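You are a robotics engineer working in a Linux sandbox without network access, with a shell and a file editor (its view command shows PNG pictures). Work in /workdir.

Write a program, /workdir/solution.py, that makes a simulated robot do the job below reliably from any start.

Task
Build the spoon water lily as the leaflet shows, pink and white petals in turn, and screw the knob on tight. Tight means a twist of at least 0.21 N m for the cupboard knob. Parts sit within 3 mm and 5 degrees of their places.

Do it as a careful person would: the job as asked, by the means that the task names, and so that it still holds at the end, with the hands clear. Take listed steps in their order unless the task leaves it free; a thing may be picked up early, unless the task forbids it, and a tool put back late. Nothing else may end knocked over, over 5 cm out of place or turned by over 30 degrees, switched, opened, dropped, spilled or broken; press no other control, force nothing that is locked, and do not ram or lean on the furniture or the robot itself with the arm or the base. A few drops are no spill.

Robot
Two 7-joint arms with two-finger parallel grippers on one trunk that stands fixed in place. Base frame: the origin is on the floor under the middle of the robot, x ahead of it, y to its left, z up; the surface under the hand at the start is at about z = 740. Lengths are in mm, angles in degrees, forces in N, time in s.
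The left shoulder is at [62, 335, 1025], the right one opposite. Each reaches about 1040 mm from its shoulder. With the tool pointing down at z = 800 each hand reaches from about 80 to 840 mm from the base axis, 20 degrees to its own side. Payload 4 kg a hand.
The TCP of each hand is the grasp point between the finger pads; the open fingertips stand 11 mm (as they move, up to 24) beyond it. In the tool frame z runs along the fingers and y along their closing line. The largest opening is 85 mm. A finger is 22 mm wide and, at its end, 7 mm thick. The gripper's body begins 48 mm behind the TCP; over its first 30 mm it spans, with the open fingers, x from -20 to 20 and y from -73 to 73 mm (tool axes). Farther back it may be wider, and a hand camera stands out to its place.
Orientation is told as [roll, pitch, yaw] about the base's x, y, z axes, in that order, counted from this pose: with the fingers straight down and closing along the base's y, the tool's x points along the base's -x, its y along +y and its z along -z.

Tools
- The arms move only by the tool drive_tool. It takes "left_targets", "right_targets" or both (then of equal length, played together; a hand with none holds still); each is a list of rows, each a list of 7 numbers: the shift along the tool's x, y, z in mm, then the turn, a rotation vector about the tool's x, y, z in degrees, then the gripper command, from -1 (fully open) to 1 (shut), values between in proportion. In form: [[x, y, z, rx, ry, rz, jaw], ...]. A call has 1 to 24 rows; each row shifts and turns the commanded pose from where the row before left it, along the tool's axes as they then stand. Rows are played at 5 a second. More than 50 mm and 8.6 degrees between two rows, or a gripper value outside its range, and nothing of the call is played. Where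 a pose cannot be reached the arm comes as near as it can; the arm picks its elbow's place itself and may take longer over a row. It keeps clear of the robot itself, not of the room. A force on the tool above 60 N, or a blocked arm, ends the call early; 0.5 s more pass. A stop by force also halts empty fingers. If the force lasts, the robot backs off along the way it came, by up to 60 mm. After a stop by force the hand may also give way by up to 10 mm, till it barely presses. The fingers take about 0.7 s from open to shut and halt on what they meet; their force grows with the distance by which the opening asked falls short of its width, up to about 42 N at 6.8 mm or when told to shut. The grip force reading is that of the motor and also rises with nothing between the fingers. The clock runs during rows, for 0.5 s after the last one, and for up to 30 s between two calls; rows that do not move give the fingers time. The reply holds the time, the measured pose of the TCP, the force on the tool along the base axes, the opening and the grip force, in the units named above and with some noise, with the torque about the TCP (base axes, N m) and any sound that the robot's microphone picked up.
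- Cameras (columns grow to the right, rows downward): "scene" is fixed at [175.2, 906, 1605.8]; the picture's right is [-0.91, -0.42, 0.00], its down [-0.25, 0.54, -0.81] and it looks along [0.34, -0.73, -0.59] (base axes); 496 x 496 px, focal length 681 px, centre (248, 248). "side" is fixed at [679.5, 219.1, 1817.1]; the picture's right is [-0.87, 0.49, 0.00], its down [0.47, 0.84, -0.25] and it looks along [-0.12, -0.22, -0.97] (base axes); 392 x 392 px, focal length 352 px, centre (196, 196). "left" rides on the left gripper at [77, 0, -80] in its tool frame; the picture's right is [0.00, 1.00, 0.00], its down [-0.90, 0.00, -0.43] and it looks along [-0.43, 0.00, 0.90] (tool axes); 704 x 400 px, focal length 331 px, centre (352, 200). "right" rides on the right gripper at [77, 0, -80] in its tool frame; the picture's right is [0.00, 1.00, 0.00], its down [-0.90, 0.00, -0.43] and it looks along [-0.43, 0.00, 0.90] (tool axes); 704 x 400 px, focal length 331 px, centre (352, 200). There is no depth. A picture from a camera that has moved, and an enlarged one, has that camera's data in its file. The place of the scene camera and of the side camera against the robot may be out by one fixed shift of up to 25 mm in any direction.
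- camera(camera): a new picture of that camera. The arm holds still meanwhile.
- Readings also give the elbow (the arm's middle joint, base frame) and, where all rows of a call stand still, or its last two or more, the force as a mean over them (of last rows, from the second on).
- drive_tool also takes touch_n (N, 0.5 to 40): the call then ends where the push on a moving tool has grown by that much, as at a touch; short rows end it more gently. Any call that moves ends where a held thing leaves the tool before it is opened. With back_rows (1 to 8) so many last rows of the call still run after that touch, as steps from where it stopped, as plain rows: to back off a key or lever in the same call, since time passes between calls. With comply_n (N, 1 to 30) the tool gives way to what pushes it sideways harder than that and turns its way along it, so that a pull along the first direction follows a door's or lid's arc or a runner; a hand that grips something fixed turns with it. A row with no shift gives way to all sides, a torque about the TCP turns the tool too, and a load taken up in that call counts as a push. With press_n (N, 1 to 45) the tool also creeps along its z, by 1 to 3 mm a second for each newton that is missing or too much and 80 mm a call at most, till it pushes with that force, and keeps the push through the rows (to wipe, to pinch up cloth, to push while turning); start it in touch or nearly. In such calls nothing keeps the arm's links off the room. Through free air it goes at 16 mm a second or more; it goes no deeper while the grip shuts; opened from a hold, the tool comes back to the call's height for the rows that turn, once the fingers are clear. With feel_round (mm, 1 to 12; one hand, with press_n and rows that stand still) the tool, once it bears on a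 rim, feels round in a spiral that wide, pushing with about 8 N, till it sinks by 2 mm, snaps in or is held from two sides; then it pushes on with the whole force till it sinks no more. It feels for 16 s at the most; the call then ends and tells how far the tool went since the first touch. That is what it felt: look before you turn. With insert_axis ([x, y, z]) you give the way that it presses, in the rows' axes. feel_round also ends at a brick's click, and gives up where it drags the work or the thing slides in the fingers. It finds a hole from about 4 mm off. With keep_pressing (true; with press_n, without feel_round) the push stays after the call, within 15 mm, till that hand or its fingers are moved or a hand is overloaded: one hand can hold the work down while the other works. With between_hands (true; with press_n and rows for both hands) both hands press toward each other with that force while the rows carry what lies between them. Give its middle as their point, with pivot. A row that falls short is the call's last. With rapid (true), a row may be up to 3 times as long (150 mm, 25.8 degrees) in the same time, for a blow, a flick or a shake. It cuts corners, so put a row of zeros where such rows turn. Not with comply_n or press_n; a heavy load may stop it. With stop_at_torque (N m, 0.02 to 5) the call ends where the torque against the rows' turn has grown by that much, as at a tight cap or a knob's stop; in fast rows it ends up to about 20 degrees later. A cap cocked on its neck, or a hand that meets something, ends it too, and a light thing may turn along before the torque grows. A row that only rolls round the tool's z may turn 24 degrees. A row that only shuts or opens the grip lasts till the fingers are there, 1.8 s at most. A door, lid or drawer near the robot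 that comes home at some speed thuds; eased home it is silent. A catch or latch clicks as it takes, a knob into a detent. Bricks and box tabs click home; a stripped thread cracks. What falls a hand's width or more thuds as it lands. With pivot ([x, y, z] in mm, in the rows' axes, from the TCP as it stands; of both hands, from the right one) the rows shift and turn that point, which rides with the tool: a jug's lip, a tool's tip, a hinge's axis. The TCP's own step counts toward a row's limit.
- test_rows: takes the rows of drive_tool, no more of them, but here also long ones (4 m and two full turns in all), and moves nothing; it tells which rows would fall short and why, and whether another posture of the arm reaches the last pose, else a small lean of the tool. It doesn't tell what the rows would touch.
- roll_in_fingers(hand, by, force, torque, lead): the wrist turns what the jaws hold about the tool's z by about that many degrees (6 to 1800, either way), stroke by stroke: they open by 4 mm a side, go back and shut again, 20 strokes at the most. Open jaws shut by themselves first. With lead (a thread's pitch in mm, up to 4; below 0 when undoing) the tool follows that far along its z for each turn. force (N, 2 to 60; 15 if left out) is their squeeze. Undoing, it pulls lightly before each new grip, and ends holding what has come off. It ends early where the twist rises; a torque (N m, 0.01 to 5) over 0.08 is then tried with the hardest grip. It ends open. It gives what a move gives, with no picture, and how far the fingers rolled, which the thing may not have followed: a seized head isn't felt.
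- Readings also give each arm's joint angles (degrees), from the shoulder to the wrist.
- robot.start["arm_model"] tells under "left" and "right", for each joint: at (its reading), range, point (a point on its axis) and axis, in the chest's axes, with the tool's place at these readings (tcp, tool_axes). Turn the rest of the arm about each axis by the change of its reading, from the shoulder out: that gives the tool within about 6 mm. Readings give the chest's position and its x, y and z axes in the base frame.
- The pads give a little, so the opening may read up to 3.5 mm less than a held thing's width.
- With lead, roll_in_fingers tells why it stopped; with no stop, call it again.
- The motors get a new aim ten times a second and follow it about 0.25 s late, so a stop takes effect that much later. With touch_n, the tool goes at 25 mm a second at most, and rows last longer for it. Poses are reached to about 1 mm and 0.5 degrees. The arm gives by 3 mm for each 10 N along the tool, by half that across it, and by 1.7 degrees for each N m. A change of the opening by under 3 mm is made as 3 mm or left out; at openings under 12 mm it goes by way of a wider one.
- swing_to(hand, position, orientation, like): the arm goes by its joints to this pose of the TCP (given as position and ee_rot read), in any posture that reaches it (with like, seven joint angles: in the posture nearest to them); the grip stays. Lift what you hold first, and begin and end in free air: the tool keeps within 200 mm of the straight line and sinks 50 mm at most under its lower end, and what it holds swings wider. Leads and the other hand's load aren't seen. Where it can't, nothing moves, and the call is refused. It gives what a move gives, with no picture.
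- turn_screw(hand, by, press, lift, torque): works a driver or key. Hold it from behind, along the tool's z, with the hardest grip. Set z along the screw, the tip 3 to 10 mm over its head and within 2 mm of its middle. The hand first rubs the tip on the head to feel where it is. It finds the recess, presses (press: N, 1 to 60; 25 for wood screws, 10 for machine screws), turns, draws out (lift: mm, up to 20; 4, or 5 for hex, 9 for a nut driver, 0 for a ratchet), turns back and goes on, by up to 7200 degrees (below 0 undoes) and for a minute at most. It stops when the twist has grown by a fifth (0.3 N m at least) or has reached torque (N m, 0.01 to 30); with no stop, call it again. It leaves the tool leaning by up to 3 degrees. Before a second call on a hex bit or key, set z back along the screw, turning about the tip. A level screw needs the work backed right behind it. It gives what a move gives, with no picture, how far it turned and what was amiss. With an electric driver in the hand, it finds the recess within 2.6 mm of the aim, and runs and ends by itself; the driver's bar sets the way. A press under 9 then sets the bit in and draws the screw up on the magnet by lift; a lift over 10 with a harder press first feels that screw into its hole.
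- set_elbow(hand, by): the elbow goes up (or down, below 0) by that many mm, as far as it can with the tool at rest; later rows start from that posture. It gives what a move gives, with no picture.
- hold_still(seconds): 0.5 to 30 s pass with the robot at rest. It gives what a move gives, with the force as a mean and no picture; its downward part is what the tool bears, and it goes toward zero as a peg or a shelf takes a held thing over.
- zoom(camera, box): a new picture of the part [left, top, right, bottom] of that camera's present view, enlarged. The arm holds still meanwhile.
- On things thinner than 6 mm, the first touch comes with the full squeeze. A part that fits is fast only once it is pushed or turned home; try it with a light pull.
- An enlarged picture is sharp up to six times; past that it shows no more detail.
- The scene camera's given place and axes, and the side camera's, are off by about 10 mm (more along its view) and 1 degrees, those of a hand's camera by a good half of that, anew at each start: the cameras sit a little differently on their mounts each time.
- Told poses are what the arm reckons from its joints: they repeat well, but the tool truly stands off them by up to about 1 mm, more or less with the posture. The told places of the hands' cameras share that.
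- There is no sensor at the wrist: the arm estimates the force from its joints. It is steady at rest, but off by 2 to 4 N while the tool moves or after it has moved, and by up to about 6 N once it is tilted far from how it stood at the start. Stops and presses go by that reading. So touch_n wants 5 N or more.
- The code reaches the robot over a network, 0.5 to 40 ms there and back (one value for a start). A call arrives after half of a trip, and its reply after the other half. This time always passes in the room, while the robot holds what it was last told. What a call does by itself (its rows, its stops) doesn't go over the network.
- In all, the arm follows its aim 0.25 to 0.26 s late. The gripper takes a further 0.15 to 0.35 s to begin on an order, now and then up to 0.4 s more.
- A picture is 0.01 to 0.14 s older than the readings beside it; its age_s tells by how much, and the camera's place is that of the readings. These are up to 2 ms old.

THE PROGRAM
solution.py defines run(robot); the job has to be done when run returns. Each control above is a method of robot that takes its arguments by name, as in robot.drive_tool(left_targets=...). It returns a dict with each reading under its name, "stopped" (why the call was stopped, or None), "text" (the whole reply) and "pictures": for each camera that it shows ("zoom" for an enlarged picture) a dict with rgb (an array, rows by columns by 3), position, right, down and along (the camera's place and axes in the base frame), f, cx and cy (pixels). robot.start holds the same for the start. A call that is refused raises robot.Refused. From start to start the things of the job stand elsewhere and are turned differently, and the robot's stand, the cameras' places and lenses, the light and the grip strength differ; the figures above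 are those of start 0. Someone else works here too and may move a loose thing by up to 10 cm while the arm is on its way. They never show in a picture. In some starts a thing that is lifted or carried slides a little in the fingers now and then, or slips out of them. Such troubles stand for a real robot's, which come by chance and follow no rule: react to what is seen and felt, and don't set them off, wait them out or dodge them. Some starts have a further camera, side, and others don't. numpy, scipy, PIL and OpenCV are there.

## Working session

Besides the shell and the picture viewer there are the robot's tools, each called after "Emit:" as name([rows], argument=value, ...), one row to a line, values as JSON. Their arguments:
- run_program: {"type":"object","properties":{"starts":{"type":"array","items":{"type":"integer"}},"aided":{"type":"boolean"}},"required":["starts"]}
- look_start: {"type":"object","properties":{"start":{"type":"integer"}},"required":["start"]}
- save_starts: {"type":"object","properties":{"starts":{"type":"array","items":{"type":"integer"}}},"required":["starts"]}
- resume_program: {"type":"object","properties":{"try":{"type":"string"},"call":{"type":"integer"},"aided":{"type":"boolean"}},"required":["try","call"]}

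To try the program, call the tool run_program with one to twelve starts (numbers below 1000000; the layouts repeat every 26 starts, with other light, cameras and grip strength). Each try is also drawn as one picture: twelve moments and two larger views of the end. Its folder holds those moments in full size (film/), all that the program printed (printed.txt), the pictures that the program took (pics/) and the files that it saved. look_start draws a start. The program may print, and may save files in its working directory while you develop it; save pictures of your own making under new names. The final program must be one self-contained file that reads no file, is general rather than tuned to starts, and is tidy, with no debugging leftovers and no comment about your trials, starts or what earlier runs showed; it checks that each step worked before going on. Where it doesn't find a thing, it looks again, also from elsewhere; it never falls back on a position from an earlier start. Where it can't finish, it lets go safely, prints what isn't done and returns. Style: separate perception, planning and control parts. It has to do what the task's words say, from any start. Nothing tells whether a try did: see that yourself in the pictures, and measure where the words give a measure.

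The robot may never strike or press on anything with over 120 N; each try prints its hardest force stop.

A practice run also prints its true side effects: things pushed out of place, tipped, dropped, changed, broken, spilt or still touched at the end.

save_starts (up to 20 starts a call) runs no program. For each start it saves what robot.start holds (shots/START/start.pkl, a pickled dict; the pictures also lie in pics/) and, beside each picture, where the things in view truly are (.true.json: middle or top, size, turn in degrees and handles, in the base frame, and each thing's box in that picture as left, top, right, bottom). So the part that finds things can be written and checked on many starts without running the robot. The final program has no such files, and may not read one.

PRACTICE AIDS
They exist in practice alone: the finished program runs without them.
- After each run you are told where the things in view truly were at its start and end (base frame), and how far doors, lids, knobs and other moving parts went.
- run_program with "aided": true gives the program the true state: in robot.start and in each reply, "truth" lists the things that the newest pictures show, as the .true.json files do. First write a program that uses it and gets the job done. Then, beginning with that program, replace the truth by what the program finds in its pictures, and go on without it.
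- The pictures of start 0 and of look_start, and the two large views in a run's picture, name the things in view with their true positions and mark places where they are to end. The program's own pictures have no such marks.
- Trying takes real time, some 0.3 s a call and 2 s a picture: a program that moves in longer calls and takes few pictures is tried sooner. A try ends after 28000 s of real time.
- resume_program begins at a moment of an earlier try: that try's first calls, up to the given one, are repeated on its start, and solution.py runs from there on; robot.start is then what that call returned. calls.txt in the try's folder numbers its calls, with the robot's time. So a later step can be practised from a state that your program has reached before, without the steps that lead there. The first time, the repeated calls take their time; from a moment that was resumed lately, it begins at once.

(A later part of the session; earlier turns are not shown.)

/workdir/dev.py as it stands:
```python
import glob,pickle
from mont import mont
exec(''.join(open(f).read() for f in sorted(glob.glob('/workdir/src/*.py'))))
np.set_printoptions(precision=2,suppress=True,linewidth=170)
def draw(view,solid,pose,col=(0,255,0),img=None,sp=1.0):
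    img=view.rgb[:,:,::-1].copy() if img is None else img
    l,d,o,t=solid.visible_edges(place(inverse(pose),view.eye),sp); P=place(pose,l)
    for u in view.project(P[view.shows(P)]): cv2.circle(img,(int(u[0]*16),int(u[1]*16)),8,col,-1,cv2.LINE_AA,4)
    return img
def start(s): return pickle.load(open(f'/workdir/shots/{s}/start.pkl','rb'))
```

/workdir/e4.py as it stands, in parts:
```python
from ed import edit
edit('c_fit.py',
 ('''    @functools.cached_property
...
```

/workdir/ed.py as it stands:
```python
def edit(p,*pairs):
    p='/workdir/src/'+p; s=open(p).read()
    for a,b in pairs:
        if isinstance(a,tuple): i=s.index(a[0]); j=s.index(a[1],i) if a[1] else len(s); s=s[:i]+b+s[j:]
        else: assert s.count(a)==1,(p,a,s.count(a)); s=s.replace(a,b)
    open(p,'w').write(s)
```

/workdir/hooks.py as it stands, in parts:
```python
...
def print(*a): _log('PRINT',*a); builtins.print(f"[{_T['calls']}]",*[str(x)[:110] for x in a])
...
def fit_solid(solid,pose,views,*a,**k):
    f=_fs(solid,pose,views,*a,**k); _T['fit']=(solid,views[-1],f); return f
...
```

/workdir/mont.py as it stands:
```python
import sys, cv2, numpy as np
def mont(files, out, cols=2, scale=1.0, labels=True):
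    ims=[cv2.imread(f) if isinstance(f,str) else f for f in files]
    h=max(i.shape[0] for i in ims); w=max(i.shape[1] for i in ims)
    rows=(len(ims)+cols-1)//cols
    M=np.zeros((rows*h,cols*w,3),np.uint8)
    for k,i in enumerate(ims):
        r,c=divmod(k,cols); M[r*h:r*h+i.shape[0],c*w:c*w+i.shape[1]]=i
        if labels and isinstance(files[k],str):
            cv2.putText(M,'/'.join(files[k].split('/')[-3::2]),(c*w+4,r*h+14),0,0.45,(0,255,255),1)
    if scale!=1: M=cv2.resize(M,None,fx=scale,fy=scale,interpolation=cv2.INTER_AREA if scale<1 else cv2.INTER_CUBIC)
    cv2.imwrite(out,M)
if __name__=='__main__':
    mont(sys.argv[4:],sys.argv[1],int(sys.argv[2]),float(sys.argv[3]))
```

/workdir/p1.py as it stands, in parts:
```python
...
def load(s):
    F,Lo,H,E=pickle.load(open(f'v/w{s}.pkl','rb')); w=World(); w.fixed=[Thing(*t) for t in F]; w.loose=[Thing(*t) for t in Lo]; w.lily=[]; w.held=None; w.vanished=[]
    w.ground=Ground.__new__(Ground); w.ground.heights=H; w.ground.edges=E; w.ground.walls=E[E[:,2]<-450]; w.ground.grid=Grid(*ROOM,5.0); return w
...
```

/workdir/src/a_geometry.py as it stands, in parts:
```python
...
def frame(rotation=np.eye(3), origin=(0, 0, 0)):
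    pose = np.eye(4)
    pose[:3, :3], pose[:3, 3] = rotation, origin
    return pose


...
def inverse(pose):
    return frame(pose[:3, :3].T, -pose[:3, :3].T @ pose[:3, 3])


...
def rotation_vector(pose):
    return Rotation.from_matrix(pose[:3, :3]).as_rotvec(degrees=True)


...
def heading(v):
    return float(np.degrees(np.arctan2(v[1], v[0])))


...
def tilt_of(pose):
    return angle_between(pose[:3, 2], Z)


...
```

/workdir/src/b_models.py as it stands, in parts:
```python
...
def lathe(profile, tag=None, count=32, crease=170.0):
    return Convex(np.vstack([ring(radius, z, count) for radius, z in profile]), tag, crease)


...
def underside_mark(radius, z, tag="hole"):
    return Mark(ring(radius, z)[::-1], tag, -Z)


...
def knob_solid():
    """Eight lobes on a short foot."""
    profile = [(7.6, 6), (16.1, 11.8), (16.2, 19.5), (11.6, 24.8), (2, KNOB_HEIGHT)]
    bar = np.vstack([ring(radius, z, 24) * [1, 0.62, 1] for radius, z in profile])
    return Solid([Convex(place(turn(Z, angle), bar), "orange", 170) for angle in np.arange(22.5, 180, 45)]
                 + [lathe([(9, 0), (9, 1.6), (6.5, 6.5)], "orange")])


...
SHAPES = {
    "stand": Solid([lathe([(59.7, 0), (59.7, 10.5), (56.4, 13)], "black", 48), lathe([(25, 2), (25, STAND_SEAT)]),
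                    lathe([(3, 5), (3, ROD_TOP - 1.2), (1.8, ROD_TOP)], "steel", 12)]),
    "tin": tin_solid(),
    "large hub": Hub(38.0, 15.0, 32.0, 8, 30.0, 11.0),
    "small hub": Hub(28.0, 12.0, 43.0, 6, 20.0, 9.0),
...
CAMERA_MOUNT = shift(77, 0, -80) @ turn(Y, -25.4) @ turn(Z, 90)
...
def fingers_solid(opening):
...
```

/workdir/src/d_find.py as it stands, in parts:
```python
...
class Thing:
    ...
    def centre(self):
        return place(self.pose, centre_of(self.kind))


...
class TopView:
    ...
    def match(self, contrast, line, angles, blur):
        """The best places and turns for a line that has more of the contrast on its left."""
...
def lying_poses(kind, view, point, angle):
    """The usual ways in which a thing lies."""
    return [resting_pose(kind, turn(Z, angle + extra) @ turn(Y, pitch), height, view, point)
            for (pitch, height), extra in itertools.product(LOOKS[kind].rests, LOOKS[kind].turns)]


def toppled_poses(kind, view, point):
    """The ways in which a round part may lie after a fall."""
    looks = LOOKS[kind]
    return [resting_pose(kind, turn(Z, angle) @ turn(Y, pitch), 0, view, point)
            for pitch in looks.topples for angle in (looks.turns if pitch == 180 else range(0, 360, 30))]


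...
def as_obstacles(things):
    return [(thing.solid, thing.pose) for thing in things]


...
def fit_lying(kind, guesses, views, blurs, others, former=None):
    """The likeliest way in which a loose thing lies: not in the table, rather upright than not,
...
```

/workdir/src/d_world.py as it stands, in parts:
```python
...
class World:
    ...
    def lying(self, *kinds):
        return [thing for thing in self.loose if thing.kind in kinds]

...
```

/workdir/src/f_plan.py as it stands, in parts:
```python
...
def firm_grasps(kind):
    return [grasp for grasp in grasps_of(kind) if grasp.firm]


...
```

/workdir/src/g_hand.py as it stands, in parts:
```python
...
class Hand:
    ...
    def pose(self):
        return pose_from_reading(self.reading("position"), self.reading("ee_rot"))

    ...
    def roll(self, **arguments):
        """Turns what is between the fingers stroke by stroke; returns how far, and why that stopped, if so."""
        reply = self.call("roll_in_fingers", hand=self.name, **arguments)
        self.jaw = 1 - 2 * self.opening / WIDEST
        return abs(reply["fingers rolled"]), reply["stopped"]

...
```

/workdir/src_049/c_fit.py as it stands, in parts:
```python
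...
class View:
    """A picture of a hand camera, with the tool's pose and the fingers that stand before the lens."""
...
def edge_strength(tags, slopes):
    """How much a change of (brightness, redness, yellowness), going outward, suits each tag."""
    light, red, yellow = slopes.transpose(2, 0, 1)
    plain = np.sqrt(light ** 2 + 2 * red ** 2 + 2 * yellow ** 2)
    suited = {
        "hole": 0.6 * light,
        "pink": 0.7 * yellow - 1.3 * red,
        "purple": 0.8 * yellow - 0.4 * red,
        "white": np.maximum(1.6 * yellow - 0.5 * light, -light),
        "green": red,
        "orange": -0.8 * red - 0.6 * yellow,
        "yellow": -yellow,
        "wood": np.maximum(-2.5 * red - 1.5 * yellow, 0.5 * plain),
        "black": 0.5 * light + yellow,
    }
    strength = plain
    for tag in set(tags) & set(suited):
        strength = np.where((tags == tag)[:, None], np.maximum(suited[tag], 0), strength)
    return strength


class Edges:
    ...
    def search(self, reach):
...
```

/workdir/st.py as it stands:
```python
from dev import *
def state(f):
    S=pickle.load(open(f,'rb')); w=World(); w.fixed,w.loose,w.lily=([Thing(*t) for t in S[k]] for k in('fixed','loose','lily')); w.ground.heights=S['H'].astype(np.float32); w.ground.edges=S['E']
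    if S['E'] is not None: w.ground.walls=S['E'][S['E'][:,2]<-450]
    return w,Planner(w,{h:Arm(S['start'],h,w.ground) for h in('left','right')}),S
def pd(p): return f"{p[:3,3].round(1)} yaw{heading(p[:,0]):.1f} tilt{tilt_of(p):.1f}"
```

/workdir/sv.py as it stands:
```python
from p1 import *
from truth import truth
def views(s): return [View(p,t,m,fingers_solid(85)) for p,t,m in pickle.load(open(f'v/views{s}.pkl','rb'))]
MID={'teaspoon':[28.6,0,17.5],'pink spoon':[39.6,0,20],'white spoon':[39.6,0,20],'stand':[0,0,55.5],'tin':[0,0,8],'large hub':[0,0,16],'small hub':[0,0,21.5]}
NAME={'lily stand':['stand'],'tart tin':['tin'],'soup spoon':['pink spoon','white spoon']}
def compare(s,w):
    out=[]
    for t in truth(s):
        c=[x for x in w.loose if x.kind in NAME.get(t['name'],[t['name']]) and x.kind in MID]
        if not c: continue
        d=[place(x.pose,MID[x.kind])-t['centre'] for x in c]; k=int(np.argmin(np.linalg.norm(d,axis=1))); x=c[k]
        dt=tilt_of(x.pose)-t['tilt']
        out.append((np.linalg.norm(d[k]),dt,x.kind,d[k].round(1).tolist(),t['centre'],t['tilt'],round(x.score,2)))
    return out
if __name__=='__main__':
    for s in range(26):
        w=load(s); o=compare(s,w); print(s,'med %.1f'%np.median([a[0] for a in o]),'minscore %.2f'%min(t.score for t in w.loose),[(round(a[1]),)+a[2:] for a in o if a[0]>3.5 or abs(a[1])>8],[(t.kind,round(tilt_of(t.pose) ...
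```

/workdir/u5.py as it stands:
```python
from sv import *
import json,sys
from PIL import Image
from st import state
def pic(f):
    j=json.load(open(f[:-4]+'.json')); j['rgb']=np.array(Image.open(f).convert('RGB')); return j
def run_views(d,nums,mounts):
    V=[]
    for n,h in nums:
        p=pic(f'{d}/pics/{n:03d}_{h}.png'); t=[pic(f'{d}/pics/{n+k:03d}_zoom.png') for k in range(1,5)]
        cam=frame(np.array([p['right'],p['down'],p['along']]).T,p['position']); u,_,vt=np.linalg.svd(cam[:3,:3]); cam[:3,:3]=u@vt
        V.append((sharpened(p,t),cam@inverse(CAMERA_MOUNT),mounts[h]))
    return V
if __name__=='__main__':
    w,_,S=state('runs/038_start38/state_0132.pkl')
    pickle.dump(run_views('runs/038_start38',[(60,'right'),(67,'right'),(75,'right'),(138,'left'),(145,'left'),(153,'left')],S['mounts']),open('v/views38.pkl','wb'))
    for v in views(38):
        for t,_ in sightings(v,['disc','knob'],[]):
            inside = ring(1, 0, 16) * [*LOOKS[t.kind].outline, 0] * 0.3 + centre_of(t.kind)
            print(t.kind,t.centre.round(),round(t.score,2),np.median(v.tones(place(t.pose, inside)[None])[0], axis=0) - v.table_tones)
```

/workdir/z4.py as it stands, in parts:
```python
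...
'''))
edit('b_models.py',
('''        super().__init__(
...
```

```bash
cd /workdir; cat > vw.py <<'E'
from u5 import *
import re,os,functools
@functools.cache
def picmap(d):
    calls=[int(l.split()[0]) for l in open(d+'/calls.txt') if l.split()[-1] in('zoom','camera')]
    files=sorted([f for f in glob.glob(d+'/pics/*.png') if not os.path.basename(f).startswith('000_')],key=lambda f:int(os.path.basename(f).split('_')[0]))
    assert len(calls)==len(files),(len(calls),len(files))
    return dict(zip(calls,files))
def view_of(d,call,mount,opening):
    p=pic(picmap(d)[call]); cam=frame(np.array([p['right'],p['down'],p['along']]).T,p['position']); u,_,vt=np.linalg.svd(cam[:3,:3]); cam[:3,:3]=u@vt
    return View(p,cam@inverse(CAMERA_MOUNT),mount,fingers_solid(round(opening)))
def takes(d):
    out=[]
    for l in open(d+'/log.txt'):
        m=re.match(r'\[(\d+) \d+s\] TAKE (\w+) ([a-z ]+) \[(.*?)\].* pitch([-\d]+) roll([-\d]+) w(\d+) ',l)
        if m: out.append(dict(call=int(m[1]),hand=m[2],kind=m[3],pitch=int(m[5]),roll=int(m[6]),w=int(m[7]),lines=[],head=l.strip()))
        elif out: out[-1]['lines'].append((int(l[1:].split()[0]),l.split('] ',1)[1].strip()))
    return out
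if __name__=='__main__':
    S=collections.defaultdict(list)
    for d in sorted(glob.glob('runs/05[13]_*')):
        for t in takes(d):
            for c,l in t['lines']:
                if l.startswith('check_hold'):
                    sc=float(re.search(r'score ([\d.]+)',l)[1]); S[t['kind']].append(sc)
                    if ('UNFIRM' in l or sc<0.6) and not(d.endswith('155') and c>1200): print(d[-3:],c,t['kind'],t['pitch'],t['roll'],t['w'],l[10:])
    for k,v in S.items(): print(k,len(v),np.percentile(v,[0,2,10,50,90]))
E
python vw.py
```

```text
140 172 tin -21 26 4  d=[-0.18  0.4   0.31] r=[ 0.2  0.3 -0.1] score 0.59 n321
140 1132 knob 0 0 31  d=[-0.14  0.25 -0.25] r=[ 0.3 -0.4 -0.6] score 0.57 n97
141 272 tin 21 26 4  d=[-0.23 -0.19 -0.16] r=[-0.2  0.1  0.1] score 0.58 n313
141 2319 knob -63 0 31  d=[-0.64 -0.37  0.9 ] r=[-1.2  0.1 -1.7] score 0.59 n102
142 141 tin -21 -26 4  d=[ 0.26 -0.17  1.05] r=[ 1.3 -0.8 -0.3] score 0.59 n319
143 1086 white spoon 0 30 10  d=[-0.49  1.21 -0.71] r=[0.4 0.6 3.7] score 0.47 n149
143 1092 white spoon 0 30 10  d=[-1.42 -3.88 -1.12] r=[-5.6  0.4  2.3] score 0.50 n147
145 144 tin 21 26 4  d=[0.01 0.1  0.09] r=[ 0.1  0.1 -0.2] score 0.59 n316
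146 137 tin 0 33 4  d=[ 0.03 -0.08  0.18] r=[-0.2  0.1 -0. ] score 0.59 n339
146 141 tin 0 33 4  d=[ 0.09 -0.02  0.11] r=[-0.2 -0.   0.1] score 0.59 n339
148 1208 knob 0 0 31  d=[ 0.18  0.19 -0.02] r=[ 0.7 -0.7 -0.2] score 0.59 n104
149 1105 teaspoon 10 15 8  d=[ 0.24  0.43 -0.27] r=[-0.4 -0.3 -1. ] score 0.59 n30
151 1405 knob 0 0 31  d=[-0.08  0.18 -0.4 ] r=[ 0.9 -0.8 -3.6] UNFIRM score 0.39 n114
152 1311 knob 0 0 31  d=[-0.69  0.6   0.98] r=[1.5 0.5 0.5] score 0.58 n100
153 178 tin 21 26 4  d=[-0.82 -0.68 -0.63] r=[-0.3  0.5 -0. ] score 0.57 n300
154 138 tin 28 19 4  d=[0.   0.   0.08] r=[-0.1  0.1  0. ] score 0.59 n308
155 132 tin 28 19 4  d=[ 0.   -0.02 -0.04] r=[ 0.1 -0.1 -0.1] score 0.58 n327
156 139 tin -11 31 4  d=[0.13 1.05 0.42] r=[ 0.6  0.3 -0.2] score 0.59 n326
157 1096 teaspoon 0 0 8  d=[-0.05  0.1   0.14] r=[ 0.1  0.2 -0.2] score 0.55 n11
158 161 tin 21 26 4  d=[-0.01 -0.06 -0.07] r=[ 0.1 -0.1 -0.1] score 0.59 n340
160 141 tin 21 -26 4  d=[ 0.04 -0.17  0.28] r=[0.1 0.1 0. ] score 0.59 n316
160 145 tin 21 -26 4  d=[0.04 0.06 0.1 ] r=[ 0.1 -0.1 -0.1] score 0.59 n309
162 180 tin 11 31 4  d=[ 0.04 -0.01 -0.22] r=[-0.  -0.1 -0. ] score 0.58 n317
162 184 tin 11 31 4  d=[-0.1  -0.12 -0.16] r=[ 0.   0.1 -0.2] score 0.58 n322
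167 643 pink spoon 5 0 10  d=[-1.2  -0.24  1.26] r=[-0.7  1.9  0.5] score 0.53 n23
tin 73 [0.57 0.58 0.59 0.62 0.65]
large hub 75 [0.77 0.78 0.82 0.84 0.85]
teaspoon 510 [0.55 0.65 0.7  0.76 0.81]
pink spoon 345 [0.53 0.7  0.75 0.78 0.82]
white spoon 327 [0.47 0.7  0.74 0.77 0.82]
small hub 66 [0.6  0.67 0.81 0.83 0.84]
disc 65 [0.68 0.71 0.76 0.8  0.81]
knob 140 [0.39 0.48 0.55 0.66 0.74]
```

```bash
cd /workdir; cat > d2.py <<'E'
from vw import *
import dev
D=[]
for d in sorted(glob.glob('runs/05[13]_*')):
    for t in takes(d):
        if t['kind']!='knob' or t['pitch'] or (d.endswith('155') and t['call']>1450) or (d.endswith('141')): continue
        S=pickle.load(open(f"{d}/state_{t['call']:04d}.pkl",'rb'))
        for c,l in t['lines']:
            if l.startswith('check_hold'): D.append((d[-3:],c,view_of(d,c,S['mounts'][t['hand']],31)))
pickle.dump([(a,b,{'rgb':v.rgb,'f':v.focal,'cx':v.centre[0]+.5,'cy':v.centre[1]+.5},v.tool,v.mount) for a,b,v in D],open('v/knobhold.pkl','wb'))
print(len(D))
E
python d2.py; cat > d3.py <<'E'
from dev import *
import sys
D=[(a,b,View(p,t,m,fingers_solid(31))) for a,b,p,t,m in pickle.load(open('v/knobhold.pkl','rb'))]
g=firm_grasps('knob')[0]; N=inverse(g.tool); K=SHAPES['knob']
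old=edge_strength
def run(name,show=False):
    R=[]
    for a,b,v in D:
        f=fit_solid(K,v.tool@N,[v],[2,2,2,3,4,3],(2,1,.5,.3)); d=g.tool@inverse(v.tool)@f.pose
        R.append((f.score,f.count,*d[:3,3],*rotation_vector(d)))
        if show and f.score<0.56: cv2.imwrite(f'v/k_{a}_{b}.jpg',draw(v,K,f.pose))
    R=np.array(R); print(name,np.percentile(R[:,0],[0,5,25,50]),'n',np.percentile(R[:,1],[0,50,100]),'mean',R[:,2:].mean(0),'sd',R[:,2:].std(0)); return R
if __name__=='__main__':
    R=run('old',True)
    for (a,b,v),r in zip(D,R):
        if r[0]<0.56: print(a,b,r)
E
rm -f v/k_*.jpg; python d3.py; python mont.py v/m.png 3 0.66 v/k_*.jpg
```

```text
96
old [0.39 0.44 0.62 0.64] n [64. 68. 85.] mean [-0.77 -0.13  0.51  0.16  0.22  0.19] sd [0.45 0.39 0.6  0.89 0.79 1.17]
148 1208 [ 0.55 65.   -1.12 -0.33  0.11 -0.41 -0.54 -0.09]
151 1405 [ 0.44 85.   -0.41 -0.55  0.21  2.19  0.71  0.35]
152 1307 [ 0.55 67.    0.75  0.02 -1.22  0.45  0.68 -0.2 ]
152 1311 [ 0.54 64.   -0.13  0.58  0.44  1.72  0.83  0.55]
155 1217 [ 0.42 73.   -1.21 -0.67  1.94 -2.1   0.16  3.61]
155 1272 [ 0.39 68.    0.09 -0.13 -0.1  -0.69 -0.18 -0.47]
155 1333 [ 0.42 68.   -1.32 -0.3   0.81 -1.06  0.43  3.  ]
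155 1386 [ 0.4  68.   -0.24 -0.2  -0.38 -0.84 -0.12 -0.18]
155 1437 [ 0.39 68.   -0.62 -0.06  0.08 -0.46  0.02 -0.38]
```

View /workdir/v/m.png

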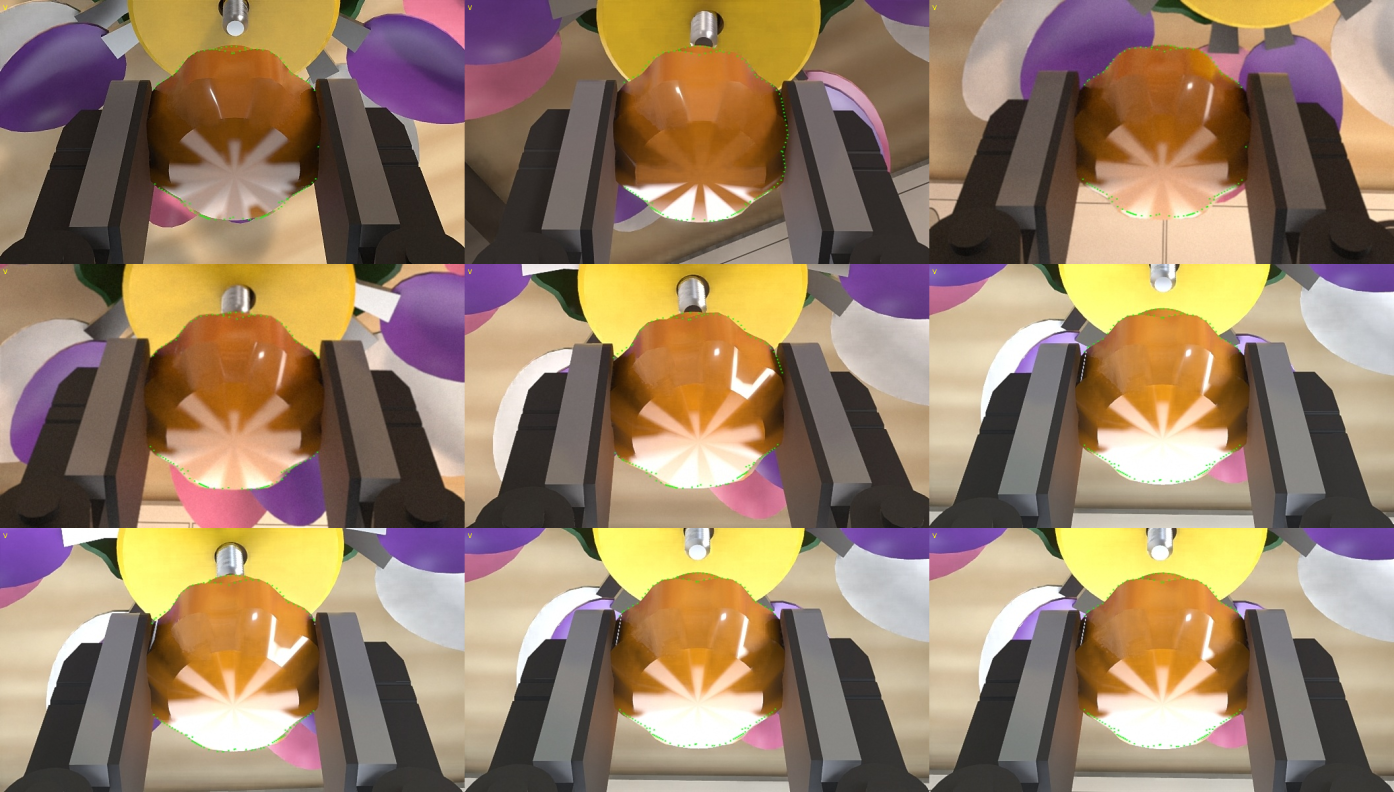

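```bash
cd /workdir; cat > d4.py <<'E'
import d3,dev
from dev import *
from vw import view_of,takes,state
import os
def variant(k,m):
    def f(tags,slopes):
        s=d3.old(tags,slopes); light,red,yellow=slopes.transpose(2,0,1); plain=np.sqrt(light**2+2*red**2+2*yellow**2)
        return np.where((tags=='orange')[:,None],np.maximum(s,np.maximum(k*plain,-m*light)),s)
    return f
C=[]
for d in sorted(glob.glob('runs/05[13]_*')):
    for t in takes(d):
        if t['kind']!='knob' or t['pitch'] or d.endswith('141'): continue
        c=[c for c,l in t['lines'] if l.startswith('close_in')]
        if not c: continue
        from vw import picmap
        w,_,S=state(f"{d}/state_{t['call']:04d}.pkl"); k,=w.lying('knob'); calls=[x for x in picmap(d) if t['call']<x<=c[0]]
        C.append((d[-3:],calls[1],view_of(d,calls[1],S['mounts'][t['hand']],43),k,w.others(k),d.endswith('155') and t['call']>1450))
for k,m in((0,0),(.3,0),(.5,0),(0,.6),(0,1)):
    dev.edge_strength=variant(k,m); d3.run(f'{k} {m}')
    out=[]
    for a,c,v,t,others,inv in C:
        if not inv and c%3: continue
        b=(2,1,.5,.3); up=fit_lying(t.kind,lying_poses(t.kind,v,t.centre,heading(t.pose[:,0]))+[t.pose],[v],b,others,t)
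        o=fit_lying(t.kind,toppled_poses(t.kind,v,up.centre),[v],b,others)
        out.append(f"{'INV' if inv else ''}{up.score:.2f}/{o.score:.2f}@{tilt_of(o.pose):.0f}")
    print(' '.join(out))
E
time python d4.py
```

```text
0 0 [0.39 0.44 0.62 0.64] n [64. 68. 85.] mean [-0.77 -0.13  0.51  0.16  0.22  0.19] sd [0.45 0.39 0.6  0.89 0.79 1.17]
0.72/0.52@61 0.75/0.63@57 0.77/0.62@55 0.75/0.55@51 0.71/0.55@49 0.75/0.64@57 INV0.54/0.49@85 INV0.56/0.46@87 INV0.63/0.49@45 INV0.61/0.55@54 INV0.58/0.57@180 INV0.59/0.49@55 0.74/0.56@62
0.3 0 [0.66 0.7  0.72 0.74] n [63. 67. 85.] mean [-0.9  -0.13  0.63  0.14  0.26  0.2 ] sd [0.4  0.35 0.54 0.73 0.42 1.28]
0.74/0.58@52 0.76/0.66@57 0.78/0.63@56 0.75/0.57@52 0.72/0.56@50 0.77/0.65@57 INV0.65/0.56@49 INV0.71/0.56@53 INV0.70/0.57@44 INV0.68/0.55@46 INV0.67/0.69@180 INV0.66/0.74@180 0.75/0.57@62
0.5 0 [0.69 0.73 0.74 0.76] n [64. 67. 85.] mean [-0.94 -0.12  0.68  0.13  0.28  0.19] sd [0.39 0.36 0.54 0.71 0.37 1.3 ]
0.76/0.60@52 0.76/0.66@57 0.77/0.61@45 0.75/0.57@51 0.73/0.60@49 0.78/0.66@55 INV0.67/0.56@50 INV0.73/0.57@51 INV0.72/0.61@44 INV0.70/0.58@45 INV0.69/0.68@180 INV0.68/0.73@180 0.76/0.59@62
0 0.6 [0.63 0.66 0.69 0.72] n [64. 67. 85.] mean [-0.86 -0.13  0.58  0.16  0.24  0.2 ] sd [0.41 0.37 0.54 0.82 0.47 1.19]
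0.76/0.59@51 0.76/0.66@58 0.78/0.63@56 0.76/0.58@52 0.73/0.59@48 0.78/0.65@57 INV0.67/0.56@49 INV0.73/0.66@48 INV0.73/0.60@43 INV0.71/0.58@45 INV0.70/0.62@53 INV0.70/0.62@52 0.77/0.58@62
0 1 [0.65 0.68 0.71 0.74] n [64. 68. 85.] mean [-0.87 -0.13  0.62  0.16  0.18  0.17] sd [0.41 0.38 0.54 0.82 0.44 1.21]
0.78/0.62@51 0.77/0.67@58 0.77/0.63@56 0.77/0.60@52 0.75/0.60@50 0.79/0.66@56 INV0.68/0.56@92 INV0.74/0.57@51 INV0.73/0.61@43 INV0.71/0.60@45 INV0.71/0.59@43 INV0.70/0.55@49 0.79/0.60@61
real	0m47.670s
user	0m47.632s
sys	0m0.188s
```

```bash
cd /workdir; cat > ed1.py <<'E'
from ed import edit
edit('c_fit.py',('''"orange": -0.8 * red - 0.6 * yellow,''','''"orange": np.maximum(-0.8 * red - 0.6 * yellow, 0.35 * plain),'''))
edit('b_models.py',('''+ [lathe([(9, 0), (9, 1.6), (6.5, 6.5)], "orange")])''','''+ [lathe([(9, 0), (9, 1.6), (6.5, 6.5)], "orange")], [underside_mark(9, 0, "plain")])'''))
E
PYTHONPATH=/workdir python ed1.py; cat > d5.py <<'E'
from vw import *
d='runs/053_start155'; ims=[]
for t in takes(d):
    if t['kind']!='knob' or t['call']<1450: continue
    c=[c for c,l in t['lines'] if l.startswith('close_in')]
    w,_,S=state(f"{d}/state_{t['call']:04d}.pkl"); k,=w.lying('knob'); calls=[x for x in picmap(d) if t['call']<x<=c[0]]
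    V=[view_of(d,x,S['mounts'][t['hand']],43) for x in calls[1:]]; v=V[0]; others=w.others(k)
    b=(2,1,.5,.3); up=fit_lying('knob',lying_poses('knob',v,k.centre,heading(k.pose[:,0]))+[k.pose],[v],b,others,k)
    G=toppled_poses('knob',v,up.centre); o=fit_lying('knob',G,[v],b,others); o2=fit_lying('knob',G[:3],[v],b,others)
    f=fit_solid(o2.solid,o2.pose,V,[3,3,3,5,5,5],b,as_obstacles(others))
    print(calls,'up %.2f %.0f  toppled %.2f %.0f @%.0f   180: %.2f %.0f'%(up.score,up.evidence,o.score,o.evidence,tilt_of(o.pose),o2.score,o2.evidence),pd(o2.pose),'both',round(f.score,2),pd(f.pose),f.shares)
    for x,v in zip(calls[1:],V): cv2.imwrite(f'v/k_{x}.jpg',draw(v,o2.solid,f.pose))
E
rm v/k_*; python d5.py;  python mont.py v/m.png 3 0.66 $(ls v/k_*.jpg | tail -9)
```

```text
Traceback (most recent call last):
  File "/workdir/d5.py", line 11, in <module>
    print(calls,'up %.2f %.0f  toppled %.2f %.0f @%.0f   180: %.2f %.0f'%(up.score,up.evidence,o.score,o.evidence,tilt_of(o.pose),o2.score,o2.evidence),pd(o2.pose),'both',round(f.score,2),pd(f.pose),f.shares)
                                                                                                                                                        ^^
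NameError: name 'pd' is not defined. Did you mean: 'd'?
ls: cannot access 'v/k_*.jpg': No such file or directory
Traceback (most recent call last):
  File "/workdir/mont.py", line 14, in <module>
    mont(sys.argv[4:],sys.argv[1],int(sys.argv[2]),float(sys.argv[3]))
    ~~~~^^^^^^^^^^^^^^^^^^^^^^^^^^^^^^^^^^^^^^^^^^^^^^^^^^^^^^^^^^^^^^
  File "/workdir/mont.py", line 4, in mont
    h=max(i.shape[0] for i in ims); w=max(i.shape[1] for i in ims)
ValueError: max() iterable argument is empty
```

View /workdir/v/m.png

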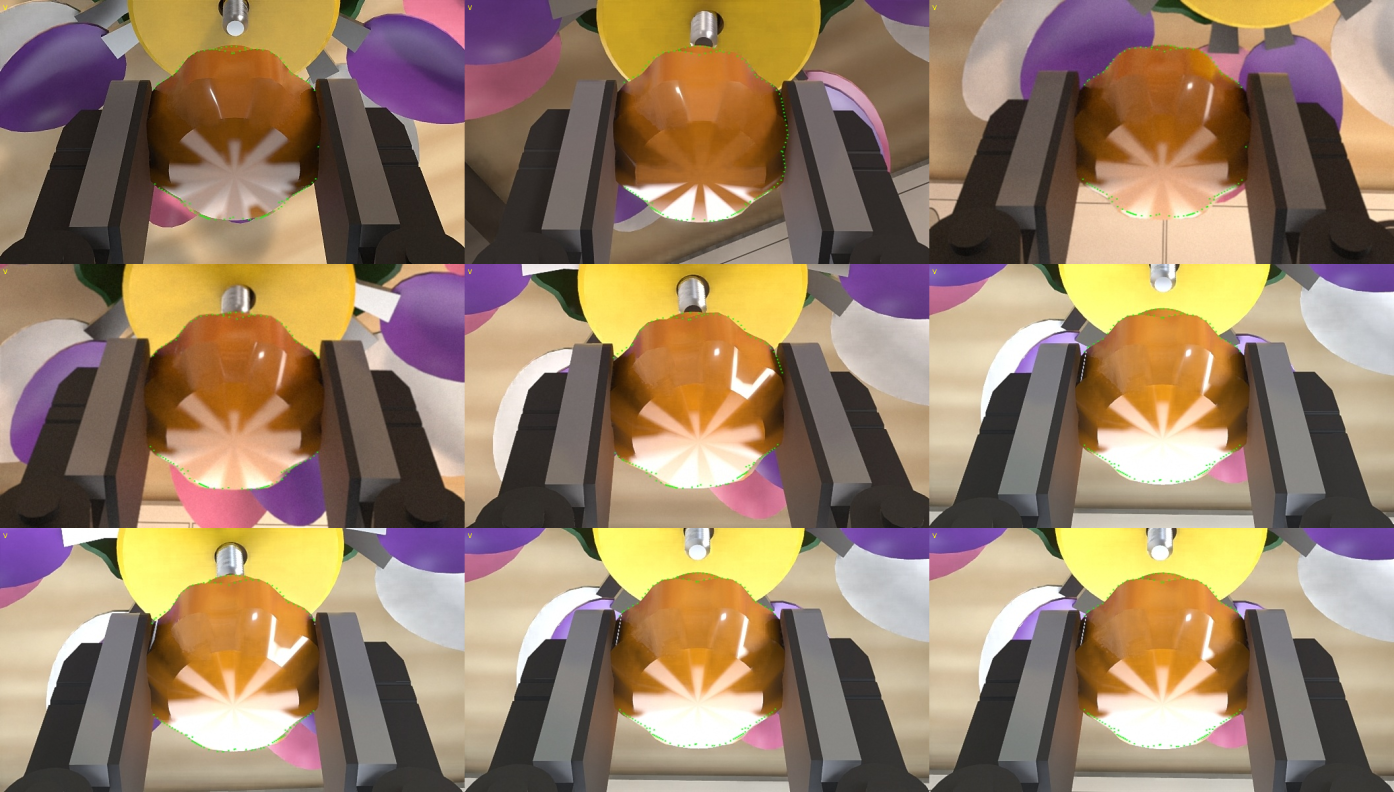

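```bash
cd /workdir; sed -i 's/^from st import state/from st import state,pd/' u5.py; python d5.py;  python mont.py v/m.png 3 0.66 $(ls v/k_*.jpg | tail -9)
```

```text
[1467, 1470, 1473] up 0.66 17  toppled 0.58 19 @89   180: 0.79 73 [454.4  -6.9 768.3] yaw-153.8 tilt180.0 both 0.81 [454.1  -6.9 767.8] yaw-153.9 tilt179.6 {np.str_('plain'): 0.8407905940718188, np.str_('orange'): 0.8022890960920992}
[1498, 1501, 1504] up 0.72 26  toppled 0.56 10 @53   180: 0.79 77 [455.3  -6.  768.7] yaw-152.4 tilt180.0 both 0.8 [455.1  -6.1 768.1] yaw-152.7 tilt179.9 {np.str_('plain'): 0.8356694640383894, np.str_('orange'): 0.799382334068809}
[1542, 1545, 1548] up 0.71 26  toppled 0.81 81 @180   180: 0.81 82 [399.1   0.6 768.6] yaw-179.1 tilt180.0 both 0.81 [399.1   0.6 768.5] yaw-179.2 tilt179.4 {np.str_('plain'): 0.8537196212097018, np.str_('orange'): 0.8020281243960763}
[1601, 1604, 1607] up 0.69 22  toppled 0.80 78 @180   180: 0.80 78 [398.3   1.6 768.1] yaw178.5 tilt180.0 both 0.8 [398.4   1.7 767.9] yaw178.7 tilt179.2 {np.str_('plain'): 0.8493654395700863, np.str_('orange'): 0.7910555466167314}
[1649, 1652, 1655] up 0.68 22  toppled 0.78 71 @180   180: 0.78 72 [400.2   1.  768.2] yaw-178.6 tilt180.0 both 0.79 [400.3   0.9 768. ] yaw-178.4 tilt179.2 {np.str_('plain'): 0.8429560431412043, np.str_('orange'): 0.7762550022246351}
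[1697, 1700, 1703] up 0.67 20  toppled 0.77 68 @180   180: 0.77 70 [398.3   1.3 768.3] yaw-179.2 tilt180.0 both 0.79 [398.3   1.4 768.3] yaw-178.9 tilt179.2 {np.str_('plain'): 0.8440216778147299, np.str_('orange'): 0.780094504829846}
```

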